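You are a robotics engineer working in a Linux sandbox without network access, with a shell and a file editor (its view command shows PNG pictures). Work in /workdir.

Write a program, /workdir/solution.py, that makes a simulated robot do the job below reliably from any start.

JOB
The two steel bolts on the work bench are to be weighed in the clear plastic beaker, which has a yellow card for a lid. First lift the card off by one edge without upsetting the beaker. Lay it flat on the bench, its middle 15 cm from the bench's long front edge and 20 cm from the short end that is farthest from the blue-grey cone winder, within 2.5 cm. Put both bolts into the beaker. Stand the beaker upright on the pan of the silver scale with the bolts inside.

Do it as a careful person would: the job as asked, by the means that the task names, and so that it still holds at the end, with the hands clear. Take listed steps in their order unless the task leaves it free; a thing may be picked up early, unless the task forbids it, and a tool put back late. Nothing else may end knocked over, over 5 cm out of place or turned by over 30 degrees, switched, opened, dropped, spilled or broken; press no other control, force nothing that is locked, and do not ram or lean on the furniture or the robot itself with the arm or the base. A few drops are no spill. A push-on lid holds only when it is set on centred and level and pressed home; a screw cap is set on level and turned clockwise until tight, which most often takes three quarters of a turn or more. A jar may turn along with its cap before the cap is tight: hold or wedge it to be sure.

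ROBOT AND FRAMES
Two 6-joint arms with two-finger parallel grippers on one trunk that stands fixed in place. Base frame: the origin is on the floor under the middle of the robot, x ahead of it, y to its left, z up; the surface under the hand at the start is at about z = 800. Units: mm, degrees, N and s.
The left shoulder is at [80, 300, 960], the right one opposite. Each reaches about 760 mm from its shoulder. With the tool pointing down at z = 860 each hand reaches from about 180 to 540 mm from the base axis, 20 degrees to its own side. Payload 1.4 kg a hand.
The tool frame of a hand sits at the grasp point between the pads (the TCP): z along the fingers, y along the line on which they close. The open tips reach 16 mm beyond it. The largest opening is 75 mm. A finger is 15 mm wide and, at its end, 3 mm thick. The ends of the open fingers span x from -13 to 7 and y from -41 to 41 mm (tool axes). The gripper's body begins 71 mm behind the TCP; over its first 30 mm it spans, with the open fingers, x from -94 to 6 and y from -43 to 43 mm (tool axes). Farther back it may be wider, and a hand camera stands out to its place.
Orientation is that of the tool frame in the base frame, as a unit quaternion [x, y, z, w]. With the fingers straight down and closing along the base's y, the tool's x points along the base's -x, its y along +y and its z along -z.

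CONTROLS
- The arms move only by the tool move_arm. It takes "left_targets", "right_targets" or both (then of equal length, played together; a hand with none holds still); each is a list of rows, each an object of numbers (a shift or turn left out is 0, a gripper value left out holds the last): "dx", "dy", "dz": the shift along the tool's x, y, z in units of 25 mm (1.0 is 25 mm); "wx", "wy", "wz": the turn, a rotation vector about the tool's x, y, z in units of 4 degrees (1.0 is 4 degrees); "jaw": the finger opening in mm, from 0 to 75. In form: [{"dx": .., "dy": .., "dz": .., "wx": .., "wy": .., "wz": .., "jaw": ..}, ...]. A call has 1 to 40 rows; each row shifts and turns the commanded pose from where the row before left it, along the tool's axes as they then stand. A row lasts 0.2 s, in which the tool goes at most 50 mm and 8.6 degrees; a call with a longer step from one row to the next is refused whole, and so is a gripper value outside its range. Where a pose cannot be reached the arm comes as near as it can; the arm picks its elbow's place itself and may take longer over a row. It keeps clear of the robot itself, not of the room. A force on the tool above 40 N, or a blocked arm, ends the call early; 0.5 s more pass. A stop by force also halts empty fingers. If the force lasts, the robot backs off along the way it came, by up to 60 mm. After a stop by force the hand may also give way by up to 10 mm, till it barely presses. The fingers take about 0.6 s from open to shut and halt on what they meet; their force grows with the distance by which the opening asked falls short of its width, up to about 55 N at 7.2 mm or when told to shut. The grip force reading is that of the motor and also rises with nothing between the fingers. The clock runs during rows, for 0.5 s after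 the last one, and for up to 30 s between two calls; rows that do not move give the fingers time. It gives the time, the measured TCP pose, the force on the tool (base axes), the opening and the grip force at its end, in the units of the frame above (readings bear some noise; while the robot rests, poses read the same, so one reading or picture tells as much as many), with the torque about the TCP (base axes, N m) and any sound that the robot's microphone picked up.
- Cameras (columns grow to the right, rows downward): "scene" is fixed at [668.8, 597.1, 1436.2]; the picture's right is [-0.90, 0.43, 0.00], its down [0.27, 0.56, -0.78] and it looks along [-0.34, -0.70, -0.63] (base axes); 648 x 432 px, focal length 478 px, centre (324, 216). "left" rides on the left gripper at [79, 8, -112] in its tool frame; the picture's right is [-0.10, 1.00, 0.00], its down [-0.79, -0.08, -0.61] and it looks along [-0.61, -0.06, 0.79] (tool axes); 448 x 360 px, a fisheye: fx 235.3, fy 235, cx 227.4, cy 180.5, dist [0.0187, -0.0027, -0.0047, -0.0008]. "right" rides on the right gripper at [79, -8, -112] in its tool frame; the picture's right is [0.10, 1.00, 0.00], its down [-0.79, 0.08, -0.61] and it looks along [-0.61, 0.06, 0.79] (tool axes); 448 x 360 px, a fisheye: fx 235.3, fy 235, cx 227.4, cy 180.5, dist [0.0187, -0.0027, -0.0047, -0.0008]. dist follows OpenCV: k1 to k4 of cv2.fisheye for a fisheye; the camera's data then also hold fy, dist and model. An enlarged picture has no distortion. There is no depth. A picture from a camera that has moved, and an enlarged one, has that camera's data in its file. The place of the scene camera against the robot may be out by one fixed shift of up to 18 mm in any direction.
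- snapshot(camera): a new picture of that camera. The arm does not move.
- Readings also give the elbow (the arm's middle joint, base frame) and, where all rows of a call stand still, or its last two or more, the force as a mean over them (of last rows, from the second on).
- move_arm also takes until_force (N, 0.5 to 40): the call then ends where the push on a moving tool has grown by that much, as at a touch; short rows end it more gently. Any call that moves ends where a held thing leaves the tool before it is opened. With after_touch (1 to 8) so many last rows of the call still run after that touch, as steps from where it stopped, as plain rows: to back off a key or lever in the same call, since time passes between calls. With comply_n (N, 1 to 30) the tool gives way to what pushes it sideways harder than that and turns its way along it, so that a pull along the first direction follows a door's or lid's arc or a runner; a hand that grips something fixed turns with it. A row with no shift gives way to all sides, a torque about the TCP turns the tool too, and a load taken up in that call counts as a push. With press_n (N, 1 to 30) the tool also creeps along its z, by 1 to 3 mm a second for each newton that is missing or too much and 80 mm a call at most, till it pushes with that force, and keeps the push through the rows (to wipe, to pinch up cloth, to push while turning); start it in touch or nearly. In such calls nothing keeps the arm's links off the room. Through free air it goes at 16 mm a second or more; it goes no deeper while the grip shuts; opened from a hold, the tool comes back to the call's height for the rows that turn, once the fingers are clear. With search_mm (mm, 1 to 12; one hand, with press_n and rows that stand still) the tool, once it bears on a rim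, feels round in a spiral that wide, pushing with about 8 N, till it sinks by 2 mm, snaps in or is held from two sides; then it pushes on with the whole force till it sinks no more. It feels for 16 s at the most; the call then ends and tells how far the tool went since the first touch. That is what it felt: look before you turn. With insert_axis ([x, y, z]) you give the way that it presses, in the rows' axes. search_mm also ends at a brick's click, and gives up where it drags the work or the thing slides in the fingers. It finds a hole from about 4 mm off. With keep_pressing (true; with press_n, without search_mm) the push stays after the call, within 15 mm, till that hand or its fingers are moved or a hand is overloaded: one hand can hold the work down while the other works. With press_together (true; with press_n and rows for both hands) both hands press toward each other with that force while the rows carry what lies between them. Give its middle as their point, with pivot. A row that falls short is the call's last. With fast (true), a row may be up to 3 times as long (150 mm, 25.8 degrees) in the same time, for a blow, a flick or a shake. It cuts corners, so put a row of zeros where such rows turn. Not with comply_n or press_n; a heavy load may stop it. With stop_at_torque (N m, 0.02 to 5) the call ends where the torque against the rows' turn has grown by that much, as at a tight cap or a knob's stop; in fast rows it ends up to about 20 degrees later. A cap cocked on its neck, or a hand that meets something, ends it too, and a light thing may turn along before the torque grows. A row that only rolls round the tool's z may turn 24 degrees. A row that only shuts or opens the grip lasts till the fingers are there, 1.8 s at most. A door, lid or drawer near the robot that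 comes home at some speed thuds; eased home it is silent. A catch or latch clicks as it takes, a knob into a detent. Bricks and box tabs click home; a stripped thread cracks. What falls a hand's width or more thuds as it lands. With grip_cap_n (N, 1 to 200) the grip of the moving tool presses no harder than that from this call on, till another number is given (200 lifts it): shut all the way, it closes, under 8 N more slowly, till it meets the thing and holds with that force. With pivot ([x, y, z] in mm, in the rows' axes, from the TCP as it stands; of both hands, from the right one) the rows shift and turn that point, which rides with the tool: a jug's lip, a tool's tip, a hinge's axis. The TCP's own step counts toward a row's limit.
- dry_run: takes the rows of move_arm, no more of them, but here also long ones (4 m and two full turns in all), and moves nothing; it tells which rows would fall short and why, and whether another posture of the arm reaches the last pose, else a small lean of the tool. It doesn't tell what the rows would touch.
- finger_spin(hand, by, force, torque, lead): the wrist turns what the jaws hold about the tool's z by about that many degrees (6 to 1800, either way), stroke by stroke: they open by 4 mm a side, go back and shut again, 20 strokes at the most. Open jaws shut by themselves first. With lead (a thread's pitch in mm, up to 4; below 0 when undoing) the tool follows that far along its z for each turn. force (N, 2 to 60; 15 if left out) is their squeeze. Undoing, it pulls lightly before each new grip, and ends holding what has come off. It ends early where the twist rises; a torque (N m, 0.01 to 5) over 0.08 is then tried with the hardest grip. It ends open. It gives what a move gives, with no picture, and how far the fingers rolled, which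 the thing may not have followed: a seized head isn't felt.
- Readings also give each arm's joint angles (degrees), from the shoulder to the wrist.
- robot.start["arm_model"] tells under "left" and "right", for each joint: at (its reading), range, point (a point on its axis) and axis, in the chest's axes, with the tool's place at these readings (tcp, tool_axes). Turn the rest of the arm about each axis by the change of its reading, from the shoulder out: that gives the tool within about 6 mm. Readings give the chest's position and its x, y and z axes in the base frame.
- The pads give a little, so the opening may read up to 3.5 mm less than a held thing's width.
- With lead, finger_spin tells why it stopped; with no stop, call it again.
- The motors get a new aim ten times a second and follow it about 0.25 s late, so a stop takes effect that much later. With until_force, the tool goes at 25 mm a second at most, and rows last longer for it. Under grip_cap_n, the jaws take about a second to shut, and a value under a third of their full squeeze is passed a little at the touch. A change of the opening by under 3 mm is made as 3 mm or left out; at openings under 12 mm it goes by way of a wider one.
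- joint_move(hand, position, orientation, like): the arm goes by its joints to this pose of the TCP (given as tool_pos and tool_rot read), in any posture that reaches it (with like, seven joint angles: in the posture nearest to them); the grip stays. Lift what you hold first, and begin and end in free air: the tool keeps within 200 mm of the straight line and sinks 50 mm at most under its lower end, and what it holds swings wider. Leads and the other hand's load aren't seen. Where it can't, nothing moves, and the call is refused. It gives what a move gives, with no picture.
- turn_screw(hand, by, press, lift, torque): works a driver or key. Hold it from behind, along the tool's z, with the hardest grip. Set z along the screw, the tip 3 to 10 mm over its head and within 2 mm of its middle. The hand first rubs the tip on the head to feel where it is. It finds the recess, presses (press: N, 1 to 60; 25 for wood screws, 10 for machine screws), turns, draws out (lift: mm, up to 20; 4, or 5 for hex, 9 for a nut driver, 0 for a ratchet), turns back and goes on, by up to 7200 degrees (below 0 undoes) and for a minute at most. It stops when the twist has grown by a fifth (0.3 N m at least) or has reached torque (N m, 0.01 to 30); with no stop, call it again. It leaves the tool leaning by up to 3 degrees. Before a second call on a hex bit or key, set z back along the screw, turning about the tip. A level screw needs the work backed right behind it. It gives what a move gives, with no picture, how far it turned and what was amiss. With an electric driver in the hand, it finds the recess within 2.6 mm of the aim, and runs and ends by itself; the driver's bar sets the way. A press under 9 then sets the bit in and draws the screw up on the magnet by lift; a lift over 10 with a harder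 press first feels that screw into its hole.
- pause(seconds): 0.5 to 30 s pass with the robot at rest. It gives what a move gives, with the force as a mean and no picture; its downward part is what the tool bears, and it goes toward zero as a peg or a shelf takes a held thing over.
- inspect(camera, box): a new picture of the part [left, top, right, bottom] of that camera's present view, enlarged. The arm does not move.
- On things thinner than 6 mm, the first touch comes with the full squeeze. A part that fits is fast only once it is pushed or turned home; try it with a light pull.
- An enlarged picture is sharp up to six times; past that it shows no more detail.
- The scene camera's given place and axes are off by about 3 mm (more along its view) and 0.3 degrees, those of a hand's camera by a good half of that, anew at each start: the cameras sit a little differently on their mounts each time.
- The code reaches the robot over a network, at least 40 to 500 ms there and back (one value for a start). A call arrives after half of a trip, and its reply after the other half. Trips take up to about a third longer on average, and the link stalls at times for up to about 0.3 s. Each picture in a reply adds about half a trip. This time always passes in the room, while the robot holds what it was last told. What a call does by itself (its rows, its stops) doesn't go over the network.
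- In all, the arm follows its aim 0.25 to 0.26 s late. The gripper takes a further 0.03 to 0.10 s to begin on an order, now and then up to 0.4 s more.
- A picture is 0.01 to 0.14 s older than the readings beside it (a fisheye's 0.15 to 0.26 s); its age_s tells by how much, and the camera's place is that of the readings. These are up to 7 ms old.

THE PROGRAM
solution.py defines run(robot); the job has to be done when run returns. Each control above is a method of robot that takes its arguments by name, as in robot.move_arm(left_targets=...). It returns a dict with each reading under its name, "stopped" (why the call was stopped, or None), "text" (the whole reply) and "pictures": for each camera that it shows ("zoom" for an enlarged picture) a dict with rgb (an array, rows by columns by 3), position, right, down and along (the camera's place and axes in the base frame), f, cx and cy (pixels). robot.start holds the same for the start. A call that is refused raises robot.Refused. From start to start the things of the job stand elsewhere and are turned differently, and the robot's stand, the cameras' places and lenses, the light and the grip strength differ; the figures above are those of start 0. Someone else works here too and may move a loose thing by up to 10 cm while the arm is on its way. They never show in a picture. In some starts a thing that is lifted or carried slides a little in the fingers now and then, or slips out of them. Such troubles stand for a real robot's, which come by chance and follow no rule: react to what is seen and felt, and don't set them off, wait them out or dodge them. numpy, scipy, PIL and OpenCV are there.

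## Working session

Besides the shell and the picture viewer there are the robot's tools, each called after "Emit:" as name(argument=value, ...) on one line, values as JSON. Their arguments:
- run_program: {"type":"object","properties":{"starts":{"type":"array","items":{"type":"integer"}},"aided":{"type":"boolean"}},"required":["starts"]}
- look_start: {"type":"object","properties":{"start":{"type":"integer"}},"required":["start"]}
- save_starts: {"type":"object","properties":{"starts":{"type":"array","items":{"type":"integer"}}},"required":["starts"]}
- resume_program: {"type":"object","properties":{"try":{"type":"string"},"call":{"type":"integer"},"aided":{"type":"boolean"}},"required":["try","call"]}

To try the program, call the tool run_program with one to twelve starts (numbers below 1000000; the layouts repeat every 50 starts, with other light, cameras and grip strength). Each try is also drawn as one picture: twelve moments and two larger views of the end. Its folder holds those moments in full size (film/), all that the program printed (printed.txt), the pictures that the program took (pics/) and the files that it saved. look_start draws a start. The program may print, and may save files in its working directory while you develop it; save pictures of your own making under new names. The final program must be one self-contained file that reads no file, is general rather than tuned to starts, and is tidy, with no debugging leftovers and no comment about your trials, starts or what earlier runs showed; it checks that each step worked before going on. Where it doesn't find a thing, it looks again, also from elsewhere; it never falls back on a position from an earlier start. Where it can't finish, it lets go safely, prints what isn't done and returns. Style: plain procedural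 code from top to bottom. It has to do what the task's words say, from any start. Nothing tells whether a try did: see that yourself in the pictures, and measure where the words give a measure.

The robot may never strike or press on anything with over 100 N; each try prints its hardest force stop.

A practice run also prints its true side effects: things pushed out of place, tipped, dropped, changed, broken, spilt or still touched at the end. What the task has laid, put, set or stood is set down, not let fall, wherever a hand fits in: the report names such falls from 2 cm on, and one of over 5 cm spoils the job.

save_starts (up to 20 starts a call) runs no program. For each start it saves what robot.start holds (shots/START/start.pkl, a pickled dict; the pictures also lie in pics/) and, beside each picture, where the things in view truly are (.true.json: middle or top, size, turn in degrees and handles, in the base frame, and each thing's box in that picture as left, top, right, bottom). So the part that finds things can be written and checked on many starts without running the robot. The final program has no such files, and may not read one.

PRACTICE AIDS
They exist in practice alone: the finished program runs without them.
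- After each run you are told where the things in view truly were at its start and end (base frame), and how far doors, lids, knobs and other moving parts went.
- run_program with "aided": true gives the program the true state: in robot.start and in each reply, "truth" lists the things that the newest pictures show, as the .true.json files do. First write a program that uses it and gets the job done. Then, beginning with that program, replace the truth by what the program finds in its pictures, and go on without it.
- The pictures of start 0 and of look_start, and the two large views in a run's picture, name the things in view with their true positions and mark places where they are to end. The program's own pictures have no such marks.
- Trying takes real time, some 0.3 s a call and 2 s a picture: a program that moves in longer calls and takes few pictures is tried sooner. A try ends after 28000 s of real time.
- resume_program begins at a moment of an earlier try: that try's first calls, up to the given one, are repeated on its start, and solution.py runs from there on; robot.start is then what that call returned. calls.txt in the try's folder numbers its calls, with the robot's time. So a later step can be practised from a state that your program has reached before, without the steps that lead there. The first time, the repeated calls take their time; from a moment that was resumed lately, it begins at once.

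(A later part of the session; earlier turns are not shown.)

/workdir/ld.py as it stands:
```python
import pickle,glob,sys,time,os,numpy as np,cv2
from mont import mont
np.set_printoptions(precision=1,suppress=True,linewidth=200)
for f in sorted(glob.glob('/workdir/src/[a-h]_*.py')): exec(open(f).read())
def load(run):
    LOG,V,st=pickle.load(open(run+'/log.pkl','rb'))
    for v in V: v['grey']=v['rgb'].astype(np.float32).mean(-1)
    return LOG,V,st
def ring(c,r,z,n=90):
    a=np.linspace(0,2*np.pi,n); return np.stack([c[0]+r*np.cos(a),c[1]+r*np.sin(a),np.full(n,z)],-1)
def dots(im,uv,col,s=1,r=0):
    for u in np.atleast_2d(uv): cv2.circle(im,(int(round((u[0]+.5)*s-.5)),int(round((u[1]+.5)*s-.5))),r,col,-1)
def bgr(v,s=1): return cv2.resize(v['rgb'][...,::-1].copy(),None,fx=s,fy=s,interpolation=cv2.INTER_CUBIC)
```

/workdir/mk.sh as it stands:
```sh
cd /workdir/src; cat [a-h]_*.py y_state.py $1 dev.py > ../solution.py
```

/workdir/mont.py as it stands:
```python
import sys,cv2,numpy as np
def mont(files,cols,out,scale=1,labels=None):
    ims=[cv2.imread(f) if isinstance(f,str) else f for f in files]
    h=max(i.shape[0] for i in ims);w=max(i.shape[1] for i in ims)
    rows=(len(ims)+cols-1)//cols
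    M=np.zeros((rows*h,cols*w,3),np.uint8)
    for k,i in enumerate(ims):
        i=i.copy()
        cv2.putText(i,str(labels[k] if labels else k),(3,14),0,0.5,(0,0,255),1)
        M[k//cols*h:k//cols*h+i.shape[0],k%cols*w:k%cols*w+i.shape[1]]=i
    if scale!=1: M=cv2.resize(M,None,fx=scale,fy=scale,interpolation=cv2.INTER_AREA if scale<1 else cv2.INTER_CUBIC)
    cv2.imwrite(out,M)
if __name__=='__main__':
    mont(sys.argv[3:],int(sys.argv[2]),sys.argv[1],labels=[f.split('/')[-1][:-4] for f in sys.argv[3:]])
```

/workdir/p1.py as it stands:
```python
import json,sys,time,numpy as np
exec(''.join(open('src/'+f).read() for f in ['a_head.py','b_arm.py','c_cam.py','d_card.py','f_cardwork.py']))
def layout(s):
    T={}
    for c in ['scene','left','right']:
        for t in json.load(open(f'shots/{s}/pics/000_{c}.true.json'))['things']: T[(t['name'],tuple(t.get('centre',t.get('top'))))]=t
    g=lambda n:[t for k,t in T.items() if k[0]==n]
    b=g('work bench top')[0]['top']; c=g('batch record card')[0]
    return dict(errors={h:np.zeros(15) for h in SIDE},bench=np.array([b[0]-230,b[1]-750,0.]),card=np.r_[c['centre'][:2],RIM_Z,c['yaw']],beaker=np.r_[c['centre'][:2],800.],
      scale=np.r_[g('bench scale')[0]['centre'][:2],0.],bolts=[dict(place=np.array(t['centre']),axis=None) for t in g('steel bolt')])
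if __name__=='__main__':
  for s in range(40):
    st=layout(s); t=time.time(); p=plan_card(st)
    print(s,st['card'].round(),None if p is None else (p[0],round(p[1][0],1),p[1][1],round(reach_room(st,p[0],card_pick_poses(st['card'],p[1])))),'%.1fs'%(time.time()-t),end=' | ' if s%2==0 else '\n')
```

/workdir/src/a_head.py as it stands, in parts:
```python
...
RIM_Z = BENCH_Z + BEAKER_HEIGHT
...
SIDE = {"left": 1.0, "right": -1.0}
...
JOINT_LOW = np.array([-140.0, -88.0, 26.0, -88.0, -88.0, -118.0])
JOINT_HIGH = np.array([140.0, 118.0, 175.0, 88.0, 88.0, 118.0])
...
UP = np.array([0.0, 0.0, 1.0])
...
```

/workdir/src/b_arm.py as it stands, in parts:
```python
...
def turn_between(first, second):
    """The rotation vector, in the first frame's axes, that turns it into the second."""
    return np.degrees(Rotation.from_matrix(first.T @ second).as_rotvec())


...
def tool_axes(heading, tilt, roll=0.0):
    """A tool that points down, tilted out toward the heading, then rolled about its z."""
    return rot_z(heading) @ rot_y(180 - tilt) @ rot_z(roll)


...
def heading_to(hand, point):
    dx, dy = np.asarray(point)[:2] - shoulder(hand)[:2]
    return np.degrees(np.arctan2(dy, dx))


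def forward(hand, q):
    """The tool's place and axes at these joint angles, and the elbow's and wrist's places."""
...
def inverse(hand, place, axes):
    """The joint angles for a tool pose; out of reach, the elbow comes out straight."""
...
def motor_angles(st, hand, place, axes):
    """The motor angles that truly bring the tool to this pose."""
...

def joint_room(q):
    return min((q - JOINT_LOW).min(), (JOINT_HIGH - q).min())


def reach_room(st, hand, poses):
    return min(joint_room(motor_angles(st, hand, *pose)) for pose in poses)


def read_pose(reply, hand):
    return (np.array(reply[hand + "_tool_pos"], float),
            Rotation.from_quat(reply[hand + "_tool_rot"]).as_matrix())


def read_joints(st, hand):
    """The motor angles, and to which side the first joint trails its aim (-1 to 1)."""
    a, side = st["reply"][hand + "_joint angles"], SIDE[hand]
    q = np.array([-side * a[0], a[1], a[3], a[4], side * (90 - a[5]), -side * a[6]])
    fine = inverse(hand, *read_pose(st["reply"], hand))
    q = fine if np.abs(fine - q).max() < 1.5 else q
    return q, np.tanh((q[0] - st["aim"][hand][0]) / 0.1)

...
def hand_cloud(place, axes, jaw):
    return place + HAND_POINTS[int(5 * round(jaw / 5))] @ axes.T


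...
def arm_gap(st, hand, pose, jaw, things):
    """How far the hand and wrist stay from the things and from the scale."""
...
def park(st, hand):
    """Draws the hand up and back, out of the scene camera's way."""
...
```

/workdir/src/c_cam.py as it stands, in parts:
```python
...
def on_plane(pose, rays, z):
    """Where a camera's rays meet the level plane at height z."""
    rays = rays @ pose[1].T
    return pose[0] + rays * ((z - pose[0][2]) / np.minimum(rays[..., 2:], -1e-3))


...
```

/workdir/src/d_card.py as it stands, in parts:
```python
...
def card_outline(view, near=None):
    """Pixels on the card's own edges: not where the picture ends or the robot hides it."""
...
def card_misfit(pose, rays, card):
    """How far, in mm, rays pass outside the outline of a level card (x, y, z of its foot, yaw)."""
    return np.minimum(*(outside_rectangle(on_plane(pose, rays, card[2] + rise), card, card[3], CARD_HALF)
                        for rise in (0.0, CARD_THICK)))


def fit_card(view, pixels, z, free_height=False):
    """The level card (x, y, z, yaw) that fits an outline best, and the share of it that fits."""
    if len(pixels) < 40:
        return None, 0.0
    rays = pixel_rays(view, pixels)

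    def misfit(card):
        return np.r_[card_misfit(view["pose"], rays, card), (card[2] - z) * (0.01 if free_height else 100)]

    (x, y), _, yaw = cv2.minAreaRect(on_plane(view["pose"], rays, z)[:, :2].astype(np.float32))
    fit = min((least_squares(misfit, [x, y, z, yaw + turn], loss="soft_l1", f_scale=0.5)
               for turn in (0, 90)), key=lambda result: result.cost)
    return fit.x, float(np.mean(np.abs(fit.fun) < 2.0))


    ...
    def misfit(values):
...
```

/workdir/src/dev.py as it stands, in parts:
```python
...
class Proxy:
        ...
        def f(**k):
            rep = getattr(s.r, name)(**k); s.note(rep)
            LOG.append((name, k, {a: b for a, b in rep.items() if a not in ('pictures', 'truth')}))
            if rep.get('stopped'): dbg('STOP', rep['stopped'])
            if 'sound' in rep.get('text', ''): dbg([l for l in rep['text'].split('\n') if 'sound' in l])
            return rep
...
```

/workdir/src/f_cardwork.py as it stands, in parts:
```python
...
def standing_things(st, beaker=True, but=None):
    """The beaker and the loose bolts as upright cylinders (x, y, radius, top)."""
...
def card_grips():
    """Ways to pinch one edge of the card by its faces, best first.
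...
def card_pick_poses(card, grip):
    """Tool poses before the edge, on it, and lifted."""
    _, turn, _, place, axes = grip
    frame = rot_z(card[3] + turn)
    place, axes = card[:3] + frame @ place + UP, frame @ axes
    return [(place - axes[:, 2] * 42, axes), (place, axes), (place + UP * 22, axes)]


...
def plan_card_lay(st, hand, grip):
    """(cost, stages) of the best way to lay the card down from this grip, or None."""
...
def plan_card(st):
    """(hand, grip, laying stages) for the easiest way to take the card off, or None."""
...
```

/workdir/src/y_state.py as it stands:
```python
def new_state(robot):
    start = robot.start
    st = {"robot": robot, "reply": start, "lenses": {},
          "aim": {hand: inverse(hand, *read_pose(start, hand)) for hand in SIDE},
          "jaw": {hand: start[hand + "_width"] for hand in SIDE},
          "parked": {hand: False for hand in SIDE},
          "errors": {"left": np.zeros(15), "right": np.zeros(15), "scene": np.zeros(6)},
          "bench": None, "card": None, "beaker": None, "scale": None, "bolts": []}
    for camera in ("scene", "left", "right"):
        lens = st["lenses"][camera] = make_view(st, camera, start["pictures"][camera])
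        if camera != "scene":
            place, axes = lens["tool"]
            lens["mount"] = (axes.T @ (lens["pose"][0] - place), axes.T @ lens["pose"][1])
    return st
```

Emit:
run_program(starts=[1,3,4,5], aided=true)

```text
start 1: the program ran to its end; ended at 304 s after 280 calls; force stops 0; side effects: none; picture: runs/010_start1/film.png
truly, at the start (base frame, mm): batch record card middle [566.0, 9.0, 886.0], turned 58.0 degrees; work bench top top [570.0, 400.0, 800.0], turned -90.0 degrees; steel bolt middle [373.0, 53.0, 813.0], turned -177.0 degrees; measuring beaker middle [566.0, 9.0, 843.0], turned 58.0 degrees; steel bolt middle [423.0, -2.0, 813.0], turned -11.0 degrees; bench scale pan top [558.0, 250.0, 818.0], turned -90.0 degrees; bench scale tare button middle [454.0, 195.0, 819.0], slid to -0.0 (shut 0.0, open 2.0); bench scale middle [540.0, 250.0, 809.0], turned -90.0 degrees; quilt swatch middle [710.0, 260.0, 808.0]; thickness gauge needle middle [726.0, 447.0, 935.0], turned to 298.8 degrees (shut -5.0, open 305.0); gauge plunger middle [760.0, 450.0, 983.0], slid to 49.8 (shut 0.0, open 50.0)
truly, at the end (base frame, mm): batch record card middle [500.0, -144.0, 801.0], turned 37.0 degrees; work bench top top [570.0, 400.0, 800.0], turned -90.0 degrees; steel bolt middle [574.0, 249.0, 829.0], turned 92.0 degrees; measuring beaker middle [561.0, 248.0, 861.0], turned 81.0 degrees; steel bolt middle [554.0, 253.0, 829.0], turned 55.0 degrees; bench scale pan top [558.0, 250.0, 818.0], turned -90.0 degrees; bench scale tare button middle [454.0, 195.0, 819.0], slid to -0.0 (shut 0.0, open 2.0); bench scale middle [540.0, 250.0, 809.0], turned -90.0 degrees
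truly, parts that move: bench scale tare button slides from 0 (shut) to 2 (open) mm: -0 at the start, -0 to -0 on the way, -0 at the end; thickness gauge needle turns from -5 (shut) to 305 (open) degrees: 298.8 at the start, 298.8 to 298.8 on the way, 298.8 at the end; gauge plunger slides from 0 (shut) to 50 (open) mm: 49.8 at the start, 49.8 to 49.8 on the way, 49.8 at the end; print button slides from 0 (shut) to 5 (open) mm: -0 at the start, -0 to -0 on the way, -0 at the end; printer lid turns from 0 (shut) to 105 (open) degrees: -0 at the start, -0 to -0 on the way, -0 at the end

start 3: the program ran to its end; ended at 556 s after 509 calls; force stops 1, the hardest at 40 N; side effects: none; picture: runs/010_start3/film.png
truly, at the start (base frame, mm): batch record card middle [396.0, -44.0, 886.0], turned 97.0 degrees; work bench top top [520.0, 350.0, 800.0], turned -90.0 degrees; steel bolt middle [507.0, -89.0, 813.0], turned -105.0 degrees; measuring beaker middle [396.0, -44.0, 843.0], turned 97.0 degrees; steel bolt middle [339.0, 91.0, 813.0], turned -65.0 degrees; bench scale pan top [508.0, 200.0, 818.0], turned -90.0 degrees; bench scale middle [490.0, 200.0, 809.0], turned -90.0 degrees; bench scale tare button middle [404.0, 145.0, 819.0], slid to -0.0 (shut 0.0, open 2.0); quilt swatch middle [660.0, 210.0, 808.0]; thickness gauge needle middle [676.0, 397.0, 935.0], turned to 298.8 degrees (shut -5.0, open 305.0); gauge plunger middle [710.0, 400.0, 983.0], slid to 49.8 (shut 0.0, open 50.0); nearly empty cone middle [660.0, 590.0, 884.0], turned 50.0 degrees
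truly, at the end (base frame, mm): batch record card middle [464.0, -5.0, 801.0], turned 105.0 degrees; work bench top top [520.0, 350.0, 800.0], turned -90.0 degrees; steel bolt middle [409.0, -11.0, 807.0], turned -80.0 degrees; measuring beaker middle [510.0, 199.0, 861.0], turned 141.0 degrees; steel bolt middle [339.0, 91.0, 813.0], turned -65.0 degrees; bench scale pan top [508.0, 200.0, 818.0], turned -90.0 degrees; bench scale tare button middle [404.0, 145.0, 819.0], slid to -0.0 (shut 0.0, open 2.0); bench scale middle [490.0, 200.0, 809.0], turned -90.0 degrees; thickness gauge needle middle [676.0, 397.0, 935.0], turned to 298.8 degrees (shut -5.0, open 305.0); quilt swatch middle [660.0, 210.0, 808.0]; gauge plunger middle [710.0, 400.0, 983.0], slid to 49.8 (shut 0.0, open 50.0)
truly, parts that move: bench scale tare button slides from 0 (shut) to 2 (open) mm: -0 at the start, -0 to -0 on the way, -0 at the end; thickness gauge needle turns from -5 (shut) to 305 (open) degrees: 298.8 at the start, 298.8 to 298.8 on the way, 298.8 at the end; gauge plunger slides from 0 (shut) to 50 (open) mm: 49.8 at the start, 49.8 to 49.8 on the way, 49.8 at the end; print button slides from 0 (shut) to 5 (open) mm: -0 at the start, -0 to -0 on the way, -0 at the end; printer lid turns from 0 (shut) to 105 (open) degrees: -0 at the start, -0 to -0 on the way, -0 at the end

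start 4: the program ran to its end; ended at 80 s after 62 calls; force stops 0; side effects: none; picture: runs/010_start4/film.png
truly, at the start (base frame, mm): batch record card middle [429.0, -51.0, 886.0], turned 111.0 degrees; work bench top top [520.0, 350.0, 800.0], turned -90.0 degrees; steel bolt middle [348.0, -1.0, 813.0], turned -6.0 degrees; measuring beaker middle [429.0, -51.0, 843.0], turned 111.0 degrees; steel bolt middle [340.0, 45.0, 813.0], turned -43.0 degrees; bench scale pan top [508.0, 200.0, 818.0], turned -90.0 degrees; bench scale middle [490.0, 200.0, 809.0], turned -90.0 degrees; bench scale tare button middle [404.0, 145.0, 819.0], slid to -0.0 (shut 0.0, open 2.0); quilt swatch middle [660.0, 210.0, 808.0]; thickness gauge needle middle [676.0, 397.0, 935.0], turned to 298.8 degrees (shut -5.0, open 305.0); gauge plunger middle [710.0, 400.0, 983.0], slid to 49.8 (shut 0.0, open 50.0); nearly empty cone middle [660.0, 590.0, 884.0], turned 50.0 degrees
truly, at the end (base frame, mm): batch record card middle [429.0, -51.0, 886.0], turned 111.0 degrees; work bench top top [520.0, 350.0, 800.0], turned -90.0 degrees; steel bolt middle [348.0, -1.0, 813.0], turned -6.0 degrees; measuring beaker middle [429.0, -51.0, 843.0], turned 111.0 degrees; steel bolt middle [340.0, 45.0, 813.0], turned -43.0 degrees; bench scale pan top [508.0, 200.0, 818.0], turned -90.0 degrees; bench scale tare button middle [404.0, 145.0, 819.0], slid to -0.0 (shut 0.0, open 2.0); bench scale middle [490.0, 200.0, 809.0], turned -90.0 degrees; quilt swatch middle [660.0, 210.0, 808.0]; gauge plunger middle [710.0, 400.0, 983.0], slid to 49.8 (shut 0.0, open 50.0)
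truly, parts that move: bench scale tare button slides from 0 (shut) to 2 (open) mm: -0 at the start, -0 to -0 on the way, -0 at the end; thickness gauge needle turns from -5 (shut) to 305 (open) degrees: 298.8 at the start, 298.8 to 298.8 on the way, 298.8 at the end; gauge plunger slides from 0 (shut) to 50 (open) mm: 49.8 at the start, 49.8 to 49.8 on the way, 49.8 at the end
Traceback (most recent call last):
  File "solution.py", line 1028, in run
    try: _run(Proxy(robot))
         ~~~~^^^^^^^^^^^^^^
  File "solution.py", line 941, in run
    truth_update(st); tell(st, 'start')
    ~~~~~~~~~~~~^^^^
  File "solution.py", line 901, in truth_update
    if 'off' not in st: st['off'] = np.r_[st['card'][:2] - TRUTH['batch record card'][0]['centre'][:2], 0]
                                          ~~~~~~~~~~^^^^
TypeError: 'NoneType' object is not subscriptable

start 5: the program ran to its end; ended at 355 s after 282 calls; force stops 0; side effects: none; picture: runs/010_start5/film.png
truly, at the start (base frame, mm): batch record card middle [563.0, 46.0, 886.0], turned -169.0 degrees; work bench top top [570.0, 350.0, 800.0], turned -90.0 degrees; steel bolt middle [352.0, -65.0, 813.0], turned 89.0 degrees; measuring beaker middle [563.0, 46.0, 843.0], turned -169.0 degrees; steel bolt middle [405.0, -103.0, 813.0], turned 163.0 degrees; bench scale pan top [558.0, 200.0, 818.0], turned -90.0 degrees; bench scale tare button middle [454.0, 145.0, 819.0], slid to -0.0 (shut 0.0, open 2.0); bench scale middle [540.0, 200.0, 809.0], turned -90.0 degrees; quilt swatch middle [710.0, 210.0, 808.0]; gauge plunger middle [760.0, 400.0, 983.0], slid to 49.8 (shut 0.0, open 50.0); nearly empty cone middle [710.0, 590.0, 884.0], turned 50.0 degrees
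truly, at the end (base frame, mm): batch record card middle [498.0, -202.0, 801.0], turned 160.0 degrees; work bench top top [570.0, 350.0, 800.0], turned -90.0 degrees; steel bolt middle [542.0, 203.0, 835.0], turned 122.0 degrees; measuring beaker middle [559.0, 199.0, 861.0], turned -154.0 degrees; steel bolt middle [560.0, 201.0, 835.0], turned -161.0 degrees; bench scale pan top [558.0, 200.0, 818.0], turned -90.0 degrees; bench scale tare button middle [454.0, 145.0, 819.0], slid to -0.0 (shut 0.0, open 2.0); bench scale middle [540.0, 200.0, 809.0], turned -90.0 degrees
truly, parts that move: bench scale tare button slides from 0 (shut) to 2 (open) mm: -0 at the start, -0 to -0 on the way, -0 at the end; gauge plunger slides from 0 (shut) to 50 (open) mm: 49.8 at the start, 49.8 to 49.8 on the way, 49.8 at the end; print button slides from 0 (shut) to 5 (open) mm: -0 at the start, -0 to -0 on the way, -0 at the end; thickness gauge needle turns from -5 (shut) to 305 (open) degrees: 298.8 at the start, 298.8 to 298.8 on the way, 298.8 at the end; printer lid turns from 0 (shut) to 105 (open) degrees: -0 at the start, -0 to -0 on the way, -0 at the end
```

```bash
cd /workdir; cut -c1-150 runs/010_start3/notes.txt | head -42; cat runs/010_start4/notes.txt | head -3; grep -hE "inside|released" runs/010_start[15]/notes.txt | cut -c1-130; python3 - <<'EOF'
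from ld import *
for run in ['runs/010_start1','runs/010_start5']:
    F=load(run)[2]['follow']
    e=np.array([np.linalg.norm(f[3]) for f in F]); d=np.array([np.linalg.norm(f[2]) for f in F])
    print(run,'long',np.sort(e[d>10]),'n short',(d<=10).sum())
EOF
```

```text
[32] True [399.7 -43.6 885.7  96.5] [396.0, -44.0, 886.0] [ 293.5 -397.6   -0. ] [520.0, 350.0, 800.0]
[32] left [-0.4 -0.   0.3  0.8 -2.7 -1.1 -0.5  0.7 -1.5 -0.2  1.1 -1.   0.2  0.1  0.1]
[32] right [ 0.  -0.1  0.1  2.4  1.5  3.8  0.4 -0.7  0.   0.7  1.1  1.8 -0.1 -0.1 -0. ]
[32] scene [22.1 -0.5  3.4 -0.   0.1 -0.1]
[32] start card [396 -44 886]/0 beaker [396 -44 843]/0 bolt [507 -89 813]/0 bolt [339  91 813]/0
[44] left (16.0, 270)
[47] near card card [396 -44 886]/0 beaker [396 -44 843]/0 bolt [507 -89 813]/0 bolt [339  91 813]/0
[65] on [-0.2  0.4 17. ]
[68] card width 0.0 11.8
[70] pinched card [393 -43 886]/0 beaker [396 -44 843]/0 bolt [507 -89 813]/0 bolt [339  91 813]/0
[73] lifted card [393 -43 886]/0 beaker [396 -44 843]/0 bolt [507 -89 813]/0 bolt [339  91 813]/0
[79] over goal card [393 -43 886]/0 beaker [396 -44 843]/0 bolt [507 -89 813]/0 bolt [339  91 813]/0
[79] width 0.0
[139] laid card [393 -43 886]/0 beaker [396 -44 843]/0 bolt [507 -89 813]/0 bolt [339  91 813]/0
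[139] card off [-46.9 155.1]
[139] bolt right [510.7 -88.6 813. ] None
[152] hover card [393 -43 886]/0 beaker [396 -44 843]/0 bolt [507 -89 813]/0 bolt [339  91 813]/0
[155] at bolt [-0.4 -0.6 -0.6]
[156] bolt width 7.3 27.0
[159] bolt up card [393 -43 886]/0 beaker [396 -44 843]/0 bolt [507 -89 917]/0 bolt [339  91 813]/0
[159] [506.9 -90.8 919.9] 7.3
[167] over beaker card [393 -43 886]/0 beaker [396 -44 843]/0 bolt [398 -41 916]/0 bolt [339  91 813]/0
[167] 7.3
[187] inside card [411 -29 890]/13 beaker [405 -37 848]/13 bolt [430 -17 902]/1 bolt [339  91 813]/0
[187] [28.3 22.7 40. ]
[188] open 14.3
[190] released card [419 -26 887]/4 beaker [399 -41 845]/4 bolt [447 -10 899]/4 bolt [339  91 813]/0
[198] bolt in card [464  -5 801]/0 beaker [384 -52 843]/0 bolt [409 -11 807]/102 bolt [339  91 813]/0
[209] before beaker card [464  -5 801]/0 beaker [384 -52 843]/0 bolt [409 -11 807]/102 bolt [339  91 813]/0
[217] around card [464  -5 801]/0 beaker [384 -52 843]/0 bolt [409 -11 807]/102 bolt [339  91 813]/0
[218] beaker width 68.3 10.2
[220] gripped card [464  -5 801]/0 beaker [384 -52 843]/0 bolt [409 -11 807]/102 bolt [339  91 813]/0
[225] lifted card [464  -5 801]/0 beaker [382 -54 874]/1 bolt [409 -11 807]/102 bolt [339  91 813]/0
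[226] width 68.3
[228] over card [464  -5 801]/0 beaker [342 -94 876]/0 bolt [409 -11 807]/102 bolt [339  91 813]/0
[229] [-1.2, 0.6, 3.0]
[230] [0.7, -0.4, 2.6]
[232] down card [464  -5 801]/0 beaker [345 -95 843]/0 bolt [409 -11 807]/102 bolt [339  91 813]/0
[241] beaker moved card [464  -5 801]/0 beaker [345 -95 843]/0 bolt [409 -11 807]/102 bolt [339  91 813]/0
[241] bolt left [342.7  91.4 813. ] None
[259] hover card [464  -5 801]/0 beaker [345 -95 843]/0 bolt [409 -11 807]/102 bolt [339  91 813]/0
[267] at bolt [ 26.7 -33.3 -17.6]
[62] False None [429.0, -51.0, 886.0] None [520.0, 350.0, 800.0]
[62] left [0. 0. 0. 0. 0. 0. 0. 0. 0. 0. 0. 0. 0. 0. 0.]
[62] right [0. 0. 0. 0. 0. 0. 0. 0. 0. 0. 0. 0. 0. 0. 0.]
[167] inside card [ 500 -144  801]/0 beaker [397 -91 843]/0 bolt [397 -91 855]/0 bolt [423  -2 813]/0
[170] released card [ 500 -144  801]/0 beaker [399 -88 843]/0 bolt [404 -79 811]/102 bolt [423  -2 813]/0
[218] inside card [ 500 -144  801]/0 beaker [399 -88 843]/0 bolt [404 -79 811]/102 bolt [400 -87 862]/22
[221] released card [ 500 -144  801]/0 beaker [399 -89 843]/0 bolt [410 -97 811]/102 bolt [398 -81 811]/102
[130] inside card [ 498 -202  801]/0 beaker [563  46 843]/0 bolt [578  38 865]/12 bolt [ 405 -103  813]/0
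[133] released card [ 498 -202  801]/0 beaker [585  35 843]/1 bolt [570  43 817]/1 bolt [ 405 -103  813]/0
[219] inside card [ 498 -202  801]/0 beaker [439  11 843]/0 bolt [426  22 817]/0 bolt [441  12 859]/0
[222] released card [ 498 -202  801]/0 beaker [439  11 843]/0 bolt [426  22 817]/0 bolt [441  12 817]/0
runs/010_start1 long [0.8 0.9 1.  1.  1.2 1.4 1.4 1.4 1.5 1.5 1.6 1.7 1.8 1.8 1.9 2.  2.  2.  2.1 2.3 2.4 2.5 2.7 2.7 3.1 3.2 3.4 4.1 4.8 6.3 6.9 8.6 9.8] n short 53
runs/010_start5 long [ 0.4  0.7  1.1  1.1  1.2  1.2  1.2  1.2  1.3  1.8  2.   2.   2.1  2.2  2.2  2.3  2.4  2.5  2.7  3.   3.1  3.1  3.5  3.6  3.7  3.9  4.   4.2  4.5  5.   5.8  6.5  7.   7.  11.3] n short 53
```

```bash
cd /workdir; python3 - <<'EOF'
from ld import *
LOG,V,st=load('runs/010_start3')
for i in (47,48,58,64,80,100,170,186):
    n,k,r=LOG[i]; print(i,n,[l for l in r['text'].split('\n') if not re.match(r'(left|right)_|chest|time',l)] if (re:=__import__('re')) else 0, r['left_joint angles'], r['left_tool_pos'])
print([ (i,r['stopped']) for i,(n,k,r) in enumerate(LOG) if r.get('stopped')])
LOG,V,st=load('runs/010_start4')
st['errors']['scene']*=0
for v in V:
    if v['camera']=='scene' and v['f']>600: print(v['call'],fit_card(v,card_outline(v),RIM_Z,True))
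EOF
```

```text
47 move_arm ["left hand out of reach, approached as far as the arm can: row 4 (row 4: the arm would meet the robot's body; short by 5.0 mm and 0.0 degrees)", "left joints allow a turn about the tool's z of: [0.0, -180.0]", 'the left forearm leant on something, up to 12 N'] [76.7, 55.7, 0.0, 97.7, -64.8, 171.3, -89.8] [331.4, -105.4, 917.8]
48 move_arm ["left joints allow a turn about the tool's z of: [0.0, -180.0]", 'the left forearm leant on something, up to 6 N'] [76.7, 55.7, 0.0, 97.7, -65.1, 171.3, -90.0] [331.9, -105.2, 917.9]
58 move_arm ["left joints allow a turn about the tool's z of: [10.0, -180.0]"] [71.6, 58.0, 0.0, 95.6, -65.1, 166.2, -91.0] [374.2, -98.5, 909.4]
64 move_arm ["left joints allow a turn about the tool's z of: [10.0, -180.0]"] [71.6, 58.0, 0.0, 95.5, -64.2, 166.3, -90.6] [374.0, -98.6, 908.8]
80 move_arm ["left joints allow a turn about the tool's z of: [0.0, -180.0]"] [70.5, 55.1, 0.0, 66.0, 1.7, 131.0, -66.4] [396.4, -231.3, 927.1]
100 move_arm ["left joints allow a turn about the tool's z of: [0.0, -180.0]"] [70.0, 56.0, 0.0, 58.2, 15.4, 128.3, -62.1] [395.1, -230.3, 930.8]
170 move_arm ["right joints allow a turn about the tool's z of: [120.0, -120.0]"] [-7.0, -0.6, 0.0, 119.8, 59.0, 84.3, -8.3] [284.0, 317.1, 915.5]Traceback (most recent call last):
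  File "<stdin>", line 4, in <module>
KeyError: 'left_joint angles'
```

```bash
cd /workdir; python3 - <<'EOF'
from ld import *
LOG,V,st=load('runs/010_start3')
for i in (47,48,58,64,80,100):
    n,k,r=LOG[i]; q=inverse('left',*read_pose(r,'left')); print(i,q,forward('left',q)[2][:3])
print([ (i,r['stopped']) for i,(n,k,r) in enumerate(LOG) if r.get('stopped')])
import re,collections
C=collections.Counter()
for run in glob.glob('runs/009_*')+glob.glob('runs/010_*'):
  for n,k,r in load(run)[0]:
    for l in r['text'].split('\n'):
        if not re.match(r'(left|right)_|chest|time|(left|right) joints allow',l): C[(run[-6:],re.sub(r'[-\d.]+','#',l)[:110])]+=1
for k,c in C.items():
    if 'pic' not in k[1]: print(k,c)
LOG,V,st=load('runs/010_start4')
for v in V:
    if v['camera']=='scene' and v['f']>600: print(v['call'],fit_card(v,card_outline(v),RIM_Z,True))
print([k for k in LOG[3][2]])
EOF
```

```text
47 [-76.7  55.8  97.7 -65.4 -81.3  90.2] (array([ 114.7,   68. , 1108.4]), array([152.1, -90.6, 915.8]), array([ 169. , -162.6,  918.2]))
48 [-76.7  55.5  97.8 -64.4 -81.3  89.3] (array([ 114.8,   68.8, 1109.4]), array([152.5, -90.4, 917.4]), array([ 169.5, -162.4,  918.8]))
58 [-71.6  58.   95.7 -65.  -76.2  90.8] (array([ 137.1,   68.7, 1100. ]), array([188.5, -85.5, 907.1]), array([ 211.9, -155.7,  908.8]))
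64 [-71.6  58.1  95.4 -64.5 -76.4  90.8] (array([ 137.1,   68.4, 1099.5]), array([188.5, -86.2, 907. ]), array([ 211.9, -156.4,  908.2]))
80 [-70.5  55.1  66.    1.6 -41.1  66.4] (array([ 139. ,   77. , 1110.9]), array([ 219.3, -149.9, 1035.5]), array([ 240.1, -208.5,  995.4]))
100 [-70.   56.1  58.   15.7 -38.3  62. ] (array([ 141.8,   75.3, 1107.3]), array([ 226.6, -157.9, 1062.1]), array([ 246.1, -211.3, 1014.8]))
[(447, 'stopped in row 3 (left hand): the force on the tool passed its limit at 40 N (the readings are from after the stop); the commanded pose is now the measured one')]
('start0', 'taken') 47
('start0', '# times; it has an f, cx and cy of its own') 18
('start2', 'taken') 57
('start2', '# times; it has an f, cx and cy of its own') 20
('start5', 'taken') 57
('start5', '# times; it has an f, cx and cy of its own') 20
('start4', 'taken') 18
('start4', '# times; it has an f, cx and cy of its own') 4
('start3', 'taken') 73
('start3', '# times; it has an f, cx and cy of its own') 36
('start3', "left hand out of reach, approached as far as the arm can: row # (row #: the arm would meet the robot's body; s") 1
('start3', 'the left forearm leant on something, up to # N') 9
('start3', 'left hand out of reach, approached as far as the arm can: row # (row #: the arm would meet the other arm; shor') 5
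('start3', 'left hand out of reach, approached as far as the arm can: row # (row #: the arm is stretched; short by # mm an') 3
('start3', 'stops so far: #, the hardest at # N') 45
('start3', 'stopped in row # (left hand): the force on the tool passed its limit at # N (the readings are from after the s') 1
('start1', 'taken') 57
('start1', '# times; it has an f, cx and cy of its own') 20
6 (array([429.9, -64.5, 880.3, 110.9]), 1.0)
32 (array([ 877.9,  239. , 1443.6,   28.1]), 0.9929078014184397)
36 (array([430.3, -64.2, 885.8, 110.9]), 1.0)
62 (array([ 875.2,  241.4, 1443.1,   30.1]), 0.9928571428571429)
['stopped', 'text', 'taken']
```

```bash
cd /workdir; python3 - <<'EOF'
from ld import *
LOG,V,st=load('runs/010_start4')
ims=[]
for v in V:
    if v['camera']=='scene' and v['f']>600 and v['call']<40:
        im=bgr(v); dots(im,card_outline(v),(0,0,255),1,1); ims.append(im)
mont(ims,2,'v/a.png',scale=0.6)
EOF
```

```text
(no output)
```

View /workdir/v/a.png

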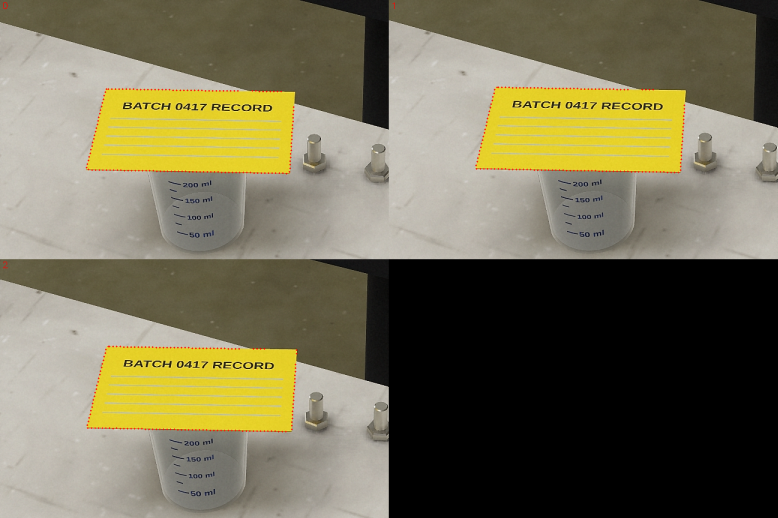

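```bash
cd /workdir; python3 - <<'EOF'
s=open('src/d_card.py').read()
old=s[s.index("    def misfit(card):\n        return np.r_[card_misfit"):s.index("    return fit.x, float(np.mean(np.abs(fit.fun) < 2.0))")]
new='''    def fit_from(card, hold):
        return least_squares(lambda c: np.r_[card_misfit(view["pose"], rays, c), (c[2] - z) * hold],
                             card, loss="soft_l1", f_scale=0.5)

    (x, y), _, yaw = cv2.minAreaRect(on_plane(view["pose"], rays, z)[:, :2].astype(np.float32))
    fit = min((fit_from([x, y, z, yaw + turn], 100) for turn in (0, 90)), key=lambda result: result.cost)
    if free_height:
        fit = fit_from(fit.x, 0.01)
'''
s=s.replace(old,new); open('src/d_card.py','w').write(s)
EOF
cat > src/t4.py <<'EOF'
def run(robot):
    st = new_state(robot)
    for hand in SIDE: park(st, hand)
    rng = np.random.default_rng(0); out = []
    while len(out) < 500:
        hand = ('left', 'right')[len(out) % 2]
        p = np.array([rng.uniform(230, 480), rng.uniform(-280, 200) * SIDE[hand], rng.uniform(810, 950)])
        a = tool_axes(heading_to(hand, p) + rng.uniform(-100, 100), rng.choice([rng.uniform(0, 90), 90]), rng.choice([0, 90, -90]))
        q = inverse(hand, p, a)
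        if joint_room(q) < 3: continue
        place, axes, _ = forward(hand, st['aim'][hand]); rows = []
        for t in np.linspace(0, 1, 7)[1:]:
            np_, na, _ = forward(hand, st['aim'][hand] + (q - st['aim'][hand]) * t)
            rows.append(dict(zip(("dx", "dy", "dz", "wx", "wy", "wz"), np.r_[axes.T @ (np_ - place) / 25, turn_between(axes, na) / 4].tolist()))); place, axes = np_, na
        try: r = robot.dry_run(**{hand + '_targets': rows})
        except robot.Refused as e: r = dict(text='refused ' + str(e))
        out.append((hand, q, r))
    pickle.dump(out, open('dry.pkl', 'wb'))
EOF
sh mk.sh t4.py
```

```text
(no output)
```

Emit:
run_program(starts=[3], aided=true)

```text
start 3: the program ran to its end; ended at 63 s after 502 calls; force stops 0; side effects: none; picture: runs/011_start3/film.png
truly, at the start (base frame, mm): batch record card middle [396.0, -44.0, 886.0], turned 97.0 degrees; work bench top top [520.0, 350.0, 800.0], turned -90.0 degrees; steel bolt middle [507.0, -89.0, 813.0], turned -105.0 degrees; measuring beaker middle [396.0, -44.0, 843.0], turned 97.0 degrees; steel bolt middle [339.0, 91.0, 813.0], turned -65.0 degrees; bench scale pan top [508.0, 200.0, 818.0], turned -90.0 degrees; bench scale middle [490.0, 200.0, 809.0], turned -90.0 degrees; bench scale tare button middle [404.0, 145.0, 819.0], slid to -0.0 (shut 0.0, open 2.0); quilt swatch middle [660.0, 210.0, 808.0]; thickness gauge needle middle [676.0, 397.0, 935.0], turned to 298.8 degrees (shut -5.0, open 305.0); gauge plunger middle [710.0, 400.0, 983.0], slid to 49.8 (shut 0.0, open 50.0); nearly empty cone middle [660.0, 590.0, 884.0], turned 50.0 degrees
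truly, at the end (base frame, mm): batch record card middle [396.0, -44.0, 886.0], turned 97.0 degrees; work bench top top [520.0, 350.0, 800.0], turned -90.0 degrees; steel bolt middle [507.0, -89.0, 813.0], turned -105.0 degrees; measuring beaker middle [396.0, -44.0, 843.0], turned 97.0 degrees; steel bolt middle [339.0, 91.0, 813.0], turned -65.0 degrees; bench scale pan top [508.0, 200.0, 818.0], turned -90.0 degrees; bench scale tare button middle [404.0, 145.0, 819.0], slid to -0.0 (shut 0.0, open 2.0); bench scale middle [490.0, 200.0, 809.0], turned -90.0 degrees; thickness gauge needle middle [676.0, 397.0, 935.0], turned to 298.8 degrees (shut -5.0, open 305.0); quilt swatch middle [660.0, 210.0, 808.0]; gauge plunger middle [710.0, 400.0, 983.0], slid to 49.8 (shut 0.0, open 50.0)
truly, parts that move: bench scale tare button slides from 0 (shut) to 2 (open) mm: -0 at the start, -0 to -0 on the way, -0 at the end; thickness gauge needle turns from -5 (shut) to 305 (open) degrees: 298.8 at the start, 298.8 to 298.8 on the way, 298.8 at the end; gauge plunger slides from 0 (shut) to 50 (open) mm: 49.8 at the start, 49.8 to 49.8 on the way, 49.8 at the end
```

```bash
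cd /workdir; python3 - <<'EOF'
from ld import *
import re,collections
D=pickle.load(open('runs/011_start3/dry.pkl','rb'))
print(D[0][2]); C=collections.Counter(); rows=[]
for h,q,r in D:
    t=r['text']; m=re.findall(r'row 6: ([^;]*);',t); why=m[0] if m else ('earlier' if 'short' in t and 'row' in t else 'ok'); C[why]+=1
    p,a,(e,k,w,_)=forward(h,q)
    slab=lambda P:np.hypot(np.maximum(P[...,0]-140,0),np.maximum(P[...,2]-850,0)).min()
    rows.append((why,-SIDE[h]*q[0],slab(np.array([k,w])),slab(hand_cloud(p,a,75)),min((hand_cloud(p,a,75)[:,1]*SIDE[h]).min(),w[1]*SIDE[h]-48),q,t))
print(C)
for why in C:
    if why=='ok': continue
    print(why); 
    for r in sorted([r for r in rows if r[0]==why],key=lambda r:r[1])[:14]: print('  ',np.array(r[1:5]),r[5], r[6][:120] if why=='earlier' else '')
ok=np.array([r[1:5] for r in rows if r[0]=='ok']); print(np.sort(ok[:,0])[-8:],np.sort(ok[:,1])[:8],np.sort(ok[:,2])[:8],np.sort(ok[:,3])[:8])
EOF
```

```text
{'stopped': None, 'text': 'every row is in reach', 'every row is in reach': '', 'truth': [{'name': 'batch record card', 'centre': [396.0, -44.0, 886.0], 'size': [127.0, 76.0, 2.0], 'yaw': 97.0, 'tilt': 0, 'foot_top_z': [885.0, 888.0]}, {'name': 'work bench top', 'top': [520.0, 350.0, 800.0], 'size': [1440.0, 420.0], 'yaw': -90.0}, {'name': 'steel bolt', 'centre': [507.0, -89.0, 813.0], 'size': [17.0, 17.0, 26.0], 'yaw': -105.0, 'tilt': 0, 'foot_top_z': [800.0, 826.0]}, {'name': 'measuring beaker', 'centre': [396.0, -44.0, 843.0], 'size': [70.0, 68.0, 85.0], 'yaw': 97.0, 'tilt': 0, 'foot_top_z': [800.0, 885.0]}, {'name': 'steel bolt', 'centre': [339.0, 91.0, 813.0], 'size': [17.0, 17.0, 26.0], 'yaw': -65.0, 'tilt': 0, 'foot_top_z': [800.0, 826.0]}, {'name': 'bench scale pan', 'top': [508.0, 200.0, 818.0], 'size': [146.0, 140.0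], 'yaw': -90.0}, {'name': 'bench scale tare button', 'centre': [404.0, 145.0, 819.0], 'handles': [[404.0, 145.0, 821.0]], 'moves': 'slides', 'axis': [0.0, 0.0, -1.0], 'now': -0.0, 'shut_open': [0.0, 2.0]}, {'name': 'bench scale', 'centre': [490.0, 200.0, 809.0], 'size': [170.0, 220.0, 18.0], 'yaw': -90.0, 'tilt': 0, 'foot_top_z': [800.0, 818.0]}, {'name': 'thickness gauge needle', 'centre': [676.0, 397.0, 935.0], 'moves': 'turns', 'axis': [1.0, 0.0, 0.0], 'pivot': [678.0, 400.0, 940.0], 'now': 298.8, 'shut_open': [-5.0, 305.0]}, {'name': 'quilt swatch', 'centre': [660.0, 210.0, 808.0], 'corners': [[710.0, 160.0, 809.0], [710.0, 260.0, 809.0], [610.0, 260.0, 809.0], [610.0, 160.0, 809.0]], 'top_z': 818.0}, {'name': 'gauge plunger', 'centre': [710.0, 400.0, 983.0], 'handles': [[710.0, 400.0, 1056.0]], 'moves': 'slides', 'axis': [0.0, 0.0, 1.0], 'now': 49.8, 'shut_open': [0.0, 50.0]}], 'pictures': {}}
Counter({'ok': 465, "the arm would meet the robot's body": 28, 'the arm would meet the other arm': 6, 'earlier': 1})
the arm would meet the robot's body
   [ 31.  125.5   0.  109.5] [ 31.  -24.6 171.7  -5.7  -5.2  -6.4] 
   [  56.7  133.8   11.2 -250.2] [ 56.7  54.  107.1 -46.8 -31.6  76.7] 
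   [ 62.6 142.    0.   39.1] [-62.6   3.7 139.9  29.4 -54.4 -81.3] 
   [ 64.5 136.5   0.  -72. ] [-64.5  18.4 127.   13.3 -26.1 -48.4] 
   [  66.7   56.2   29.  -263.9] [-66.7  58.4 113.4 -81.8  25.8  90. ] 
   [  68.5   61.    63.2 -266.9] [ 68.5  57.9 107.3 -70.3  52.   93.8] 
   [  68.9   60.    50.4 -209.2] [ 68.9  53.5 114.  -77.5  16.4 -90. ] 
   [  69.5   45.7   60.9 -126.4] [-69.5  51.9 122.4 -84.3 -71.    0. ] 
   [  70.3   59.1   62.5 -299.4] [ 70.3  62.4  96.9 -69.3  26.   -0. ] 
   [  71.7   63.5   79.5 -265. ] [-71.7  66.2  85.  -61.2 -60.8   0. ] 
   [72.4 18.2  0.  22.1] [-72.4  33.4 141.3  10.5 -76.   -5.3] 
   [  73.1   39.8   60.3 -321.2] [-73.1  72.8  87.4 -70.2 -62.6 -90. ] 
   [  73.2   41.3   42.8 -204.4] [-73.2  56.4 109.3 -71.6 -58.7  -3.5] 
   [  73.2   58.9   70.1 -293.2] [-73.2  73.4  70.6 -41.6 -57.6  79.5] 
the arm would meet the other arm
   [  63.3  230.1  120.3 -307.2] [-63.3  66.9  34.2  52.2   4.9  99.5] 
   [  71.5  166.2   15.  -265.8] [71.5 65.5 39.8 60.7 48.  71.5] 
   [  73.9  110.5   76.3 -332.1] [-73.9  78.2  31.5  34.7 -43.4  46.1] 
   [  75.3  142.4   98.3 -283. ] [ 75.3  66.5  41.4  47.8  52.1 -29.8] 
   [  76.6   68.3   32.9 -350.2] [-76.6  72.5  54.    2.2 -42.   61.9] 
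   [  87.1   50.1    8.8 -338.5] [ 87.1  76.1  56.9 -43.   76.8 -90. ] 
earlier
   [81.   0.   0.  47.2] [-81.   65.9 142.4  61.7 -79.4  90. ] left hand would fall short: row 4, 5, 6 (row 4: the arm would meet the robot's body; short by 17.0 mm and 19.0 degrees; 
[81.2 81.3 81.3 81.6 81.7 82.5 84.  85. ] [54.7 60.2 61.2 64.9 69.3 69.4 69.4 70.6] [ 2.7  3.5  6.  15.1 15.3 18.2 18.2 21. ] [-362.9 -350.3 -339.5 -335.5 -332.9 -316.1 -314.7 -314. ]
```

```bash
cd /workdir; python3 - <<'EOF'
s=open('src/b_arm.py').read()
old=s[s.index("def joint_room("):s.index("def read_pose(")]
new='''def reach_room(st, hand, poses):
    """The least room, in degrees, to the joints' ends; 2 mm to the robot itself count as one."""
    room = np.inf
    for pose in poses:
        q = motor_angles(st, hand, *pose)
        _, _, (_, knuckle, wrist, _) = forward(hand, q)
        points = hand_cloud(*pose, 75)
        to_trunk = min(np.linalg.norm(np.maximum(part[:, ::2] - TRUNK_CORNER, 0), axis=1).min() - radius
                       for part, radius in ((points, 14), (np.array([knuckle, wrist]), 66)))
        to_other_arm = (points[:, 1] * SIDE[hand]).min() + 255
        room = min(room, (q - JOINT_LOW).min(), (JOINT_HIGH - q).min(), 75 + SIDE[hand] * q[0],
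                   to_trunk / 2, to_other_arm / 2)
    return room


'''
s=s.replace(old,new); open('src/b_arm.py','w').write(s)
s=open('src/a_head.py').read()
s=s.replace("UP = np","TRUNK_CORNER = np.array([140.0, 850.0])  # x and z of the front top edge of the arms' beam\nUP = np")
open('src/a_head.py','w').write(s)
EOF
cat > p3.py <<'EOF'
from p1 import *
rng=np.random.default_rng(1); bad=0; n=0; left=0; tt=time.time(); rooms=[]
for s in range(40):
  for rep in range(4):
    st=layout(s)
    if rep: st['card'][3]=rng.uniform(0,180)
    p=plan_card(st); n+=1
    if p is None: bad+=1; print(s,rep,st['card'].round(),st['bench'],[b['place'][:2] for b in st['bolts']])
    else: left+=p[0]=='left'; rooms.append(reach_room(st,p[0],card_pick_poses(st['card'],p[1])))
print(bad,left,n,(time.time()-tt)/n,np.sort(rooms)[:30].round())
EOF
python3 p3.py
```

```text
3 0 [396. -44. 885.  97.] [ 290. -400.    0.] [array([507., -89.]), array([339.,  91.])]
3 2 [396. -44. 885. 136.] [ 290. -400.    0.] [array([507., -89.]), array([339.,  91.])]
3 3 [396. -44. 885.  97.] [ 290. -400.    0.] [array([507., -89.]), array([339.,  91.])]
4 2 [429. -51. 885. 142.] [ 290. -400.    0.] [array([348.,  -1.]), array([340.,  45.])]
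7 1 [426.  92. 885.  50.] [ 240. -350.    0.] [array([ 316., -152.]), array([272.,  79.])]
16 1 [463. -67. 885.  27.] [ 340. -450.    0.] [array([ 398., -116.]), array([ 508., -157.])]
16 3 [463. -67. 885. 123.] [ 340. -450.    0.] [array([ 398., -116.]), array([ 508., -157.])]
27 1 [422.  49. 885.  44.] [ 290. -400.    0.] [array([508., -92.]), array([384., -60.])]
38 1 [438.  12. 885. 126.] [ 240. -450.    0.] [array([ 327., -128.]), array([357.,  17.])]
9 15 160 0.5031837895512581 [3. 3. 3. 3. 3. 3. 3. 4. 4. 4. 4. 4. 4. 4. 4. 4. 4. 5. 5. 5. 5. 5. 5. 5.
 5. 5. 6. 6. 6. 6.]
```

```bash
cd /workdir; cat > p4.py <<'EOF'
from p1 import *
np.set_printoptions(precision=0,suppress=True,linewidth=200)
for s,yaw in ((3,97),(3,136),(7,50),(16,27),(27,44)):
    st=layout(s); st['card'][3]=yaw; print('--',s,yaw)
    R=[]
    for g,h in itertools.product(card_grips(),SIDE):
        P=card_pick_poses(st['card'],g); room=reach_room(st,h,P+[(P[0][0]+UP*70,P[0][1])])
        gap=min(arm_gap(st,h,p,35,standing_things(st)) for p in P[:2])
        R.append((room,h,g,gap,P))
    for room,h,g,gap,P in sorted(R,key=lambda r:-r[0])[:5]:
        print(h,'turn',g[1],'cost %.0f room %.0f gap %.0f'%(g[0],room,gap),inverse(h,*P[0]),'lay',plan_card_lay(st,h,g) is not None)
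EOF
python3 p4.py
```

```text
-- 3 97
left turn 180 cost 10 room 3 gap 8 [-13.  53. 118. -81.  85. -90.] lay False
left turn 180 cost 5 room 2 gap 6 [-12.  54. 114. -78.  86. -90.] lay False
right turn 0 cost 10 room 1 gap 8 [ -2.  50. 126. -87. -84.  90.] lay True
left turn 180 cost 5 room 1 gap 9 [-11.  50. 126. -87.  72. -90.] lay False
left turn 180 cost 10 room 1 gap 10 [-11.  56. 110. -75.  87. -90.] lay False
-- 3 136
left turn 90 cost 26 room 3 gap -8 [-19.  54. 114. -78.  85.  90.] lay False
left turn 90 cost 26 room 2 gap 10 [-18.  65.  85. -60.  86. -90.] lay False
left turn 270 cost 26 room -1 gap 10 [-73.  67.  80. -57. -89.  90.] lay False
right turn 270 cost 26 room -3 gap 12 [ -3.  49. 132. -91. -79.  90.] lay True
left turn 270 cost 26 room -10 gap -8 [-72.  55. 111. -76. -88. -90.] lay False
-- 7 50
right turn 0 cost 15 room 2 gap 10 [ 19.  51. 125. -86. -61.  90.] lay True
right turn 90 cost 26 room 1 gap -8 [ 23.  62.  94. -65. -87. -90.] lay False
right turn 90 cost 26 room 1 gap 10 [ 23.  80.  53. -42. -87.  90.] lay False
right turn 0 cost 10 room 0 gap 5 [ 21.  50. 127. -87. -59.  90.] lay True
right turn 0 cost 15 room -1 gap 7 [ 23.  50. 129. -89. -57.  90.] lay True
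-- 16 27
left turn 270 cost 21 room 15 gap 11 [-13.  57. 105. -72.  65. -90.] lay False
left turn 270 cost 26 room 13 gap -8 [-20.  56. 108. -74.  73. -90.] lay False
left turn 270 cost 26 room 9 gap 12 [-14.  54. 114. -78.  79.  90.] lay False
left turn 270 cost 26 room 7 gap 12 [-12.  65.  85. -60.  81. -90.] lay False
left turn 270 cost 16 room 5 gap 11 [-16.  52. 121. -83.  47. -90.] lay False
-- 27 44
right turn 90 cost 26 room 3 gap -8 [ 19.  57. 107. -73. -85. -90.] lay True
right turn 270 cost 26 room 2 gap 10 [ 70.  70.  75. -54.  86. -90.] lay True
left turn 270 cost 26 room 2 gap 12 [  4.  51. 125. -86.  80. -90.] lay False
right turn 90 cost 26 room 2 gap 10 [ 18.  70.  75. -54. -86.  90.] lay True
right turn 270 cost 26 room -2 gap -8 [ 69.  57. 107. -74.  85.  90.] lay True
```

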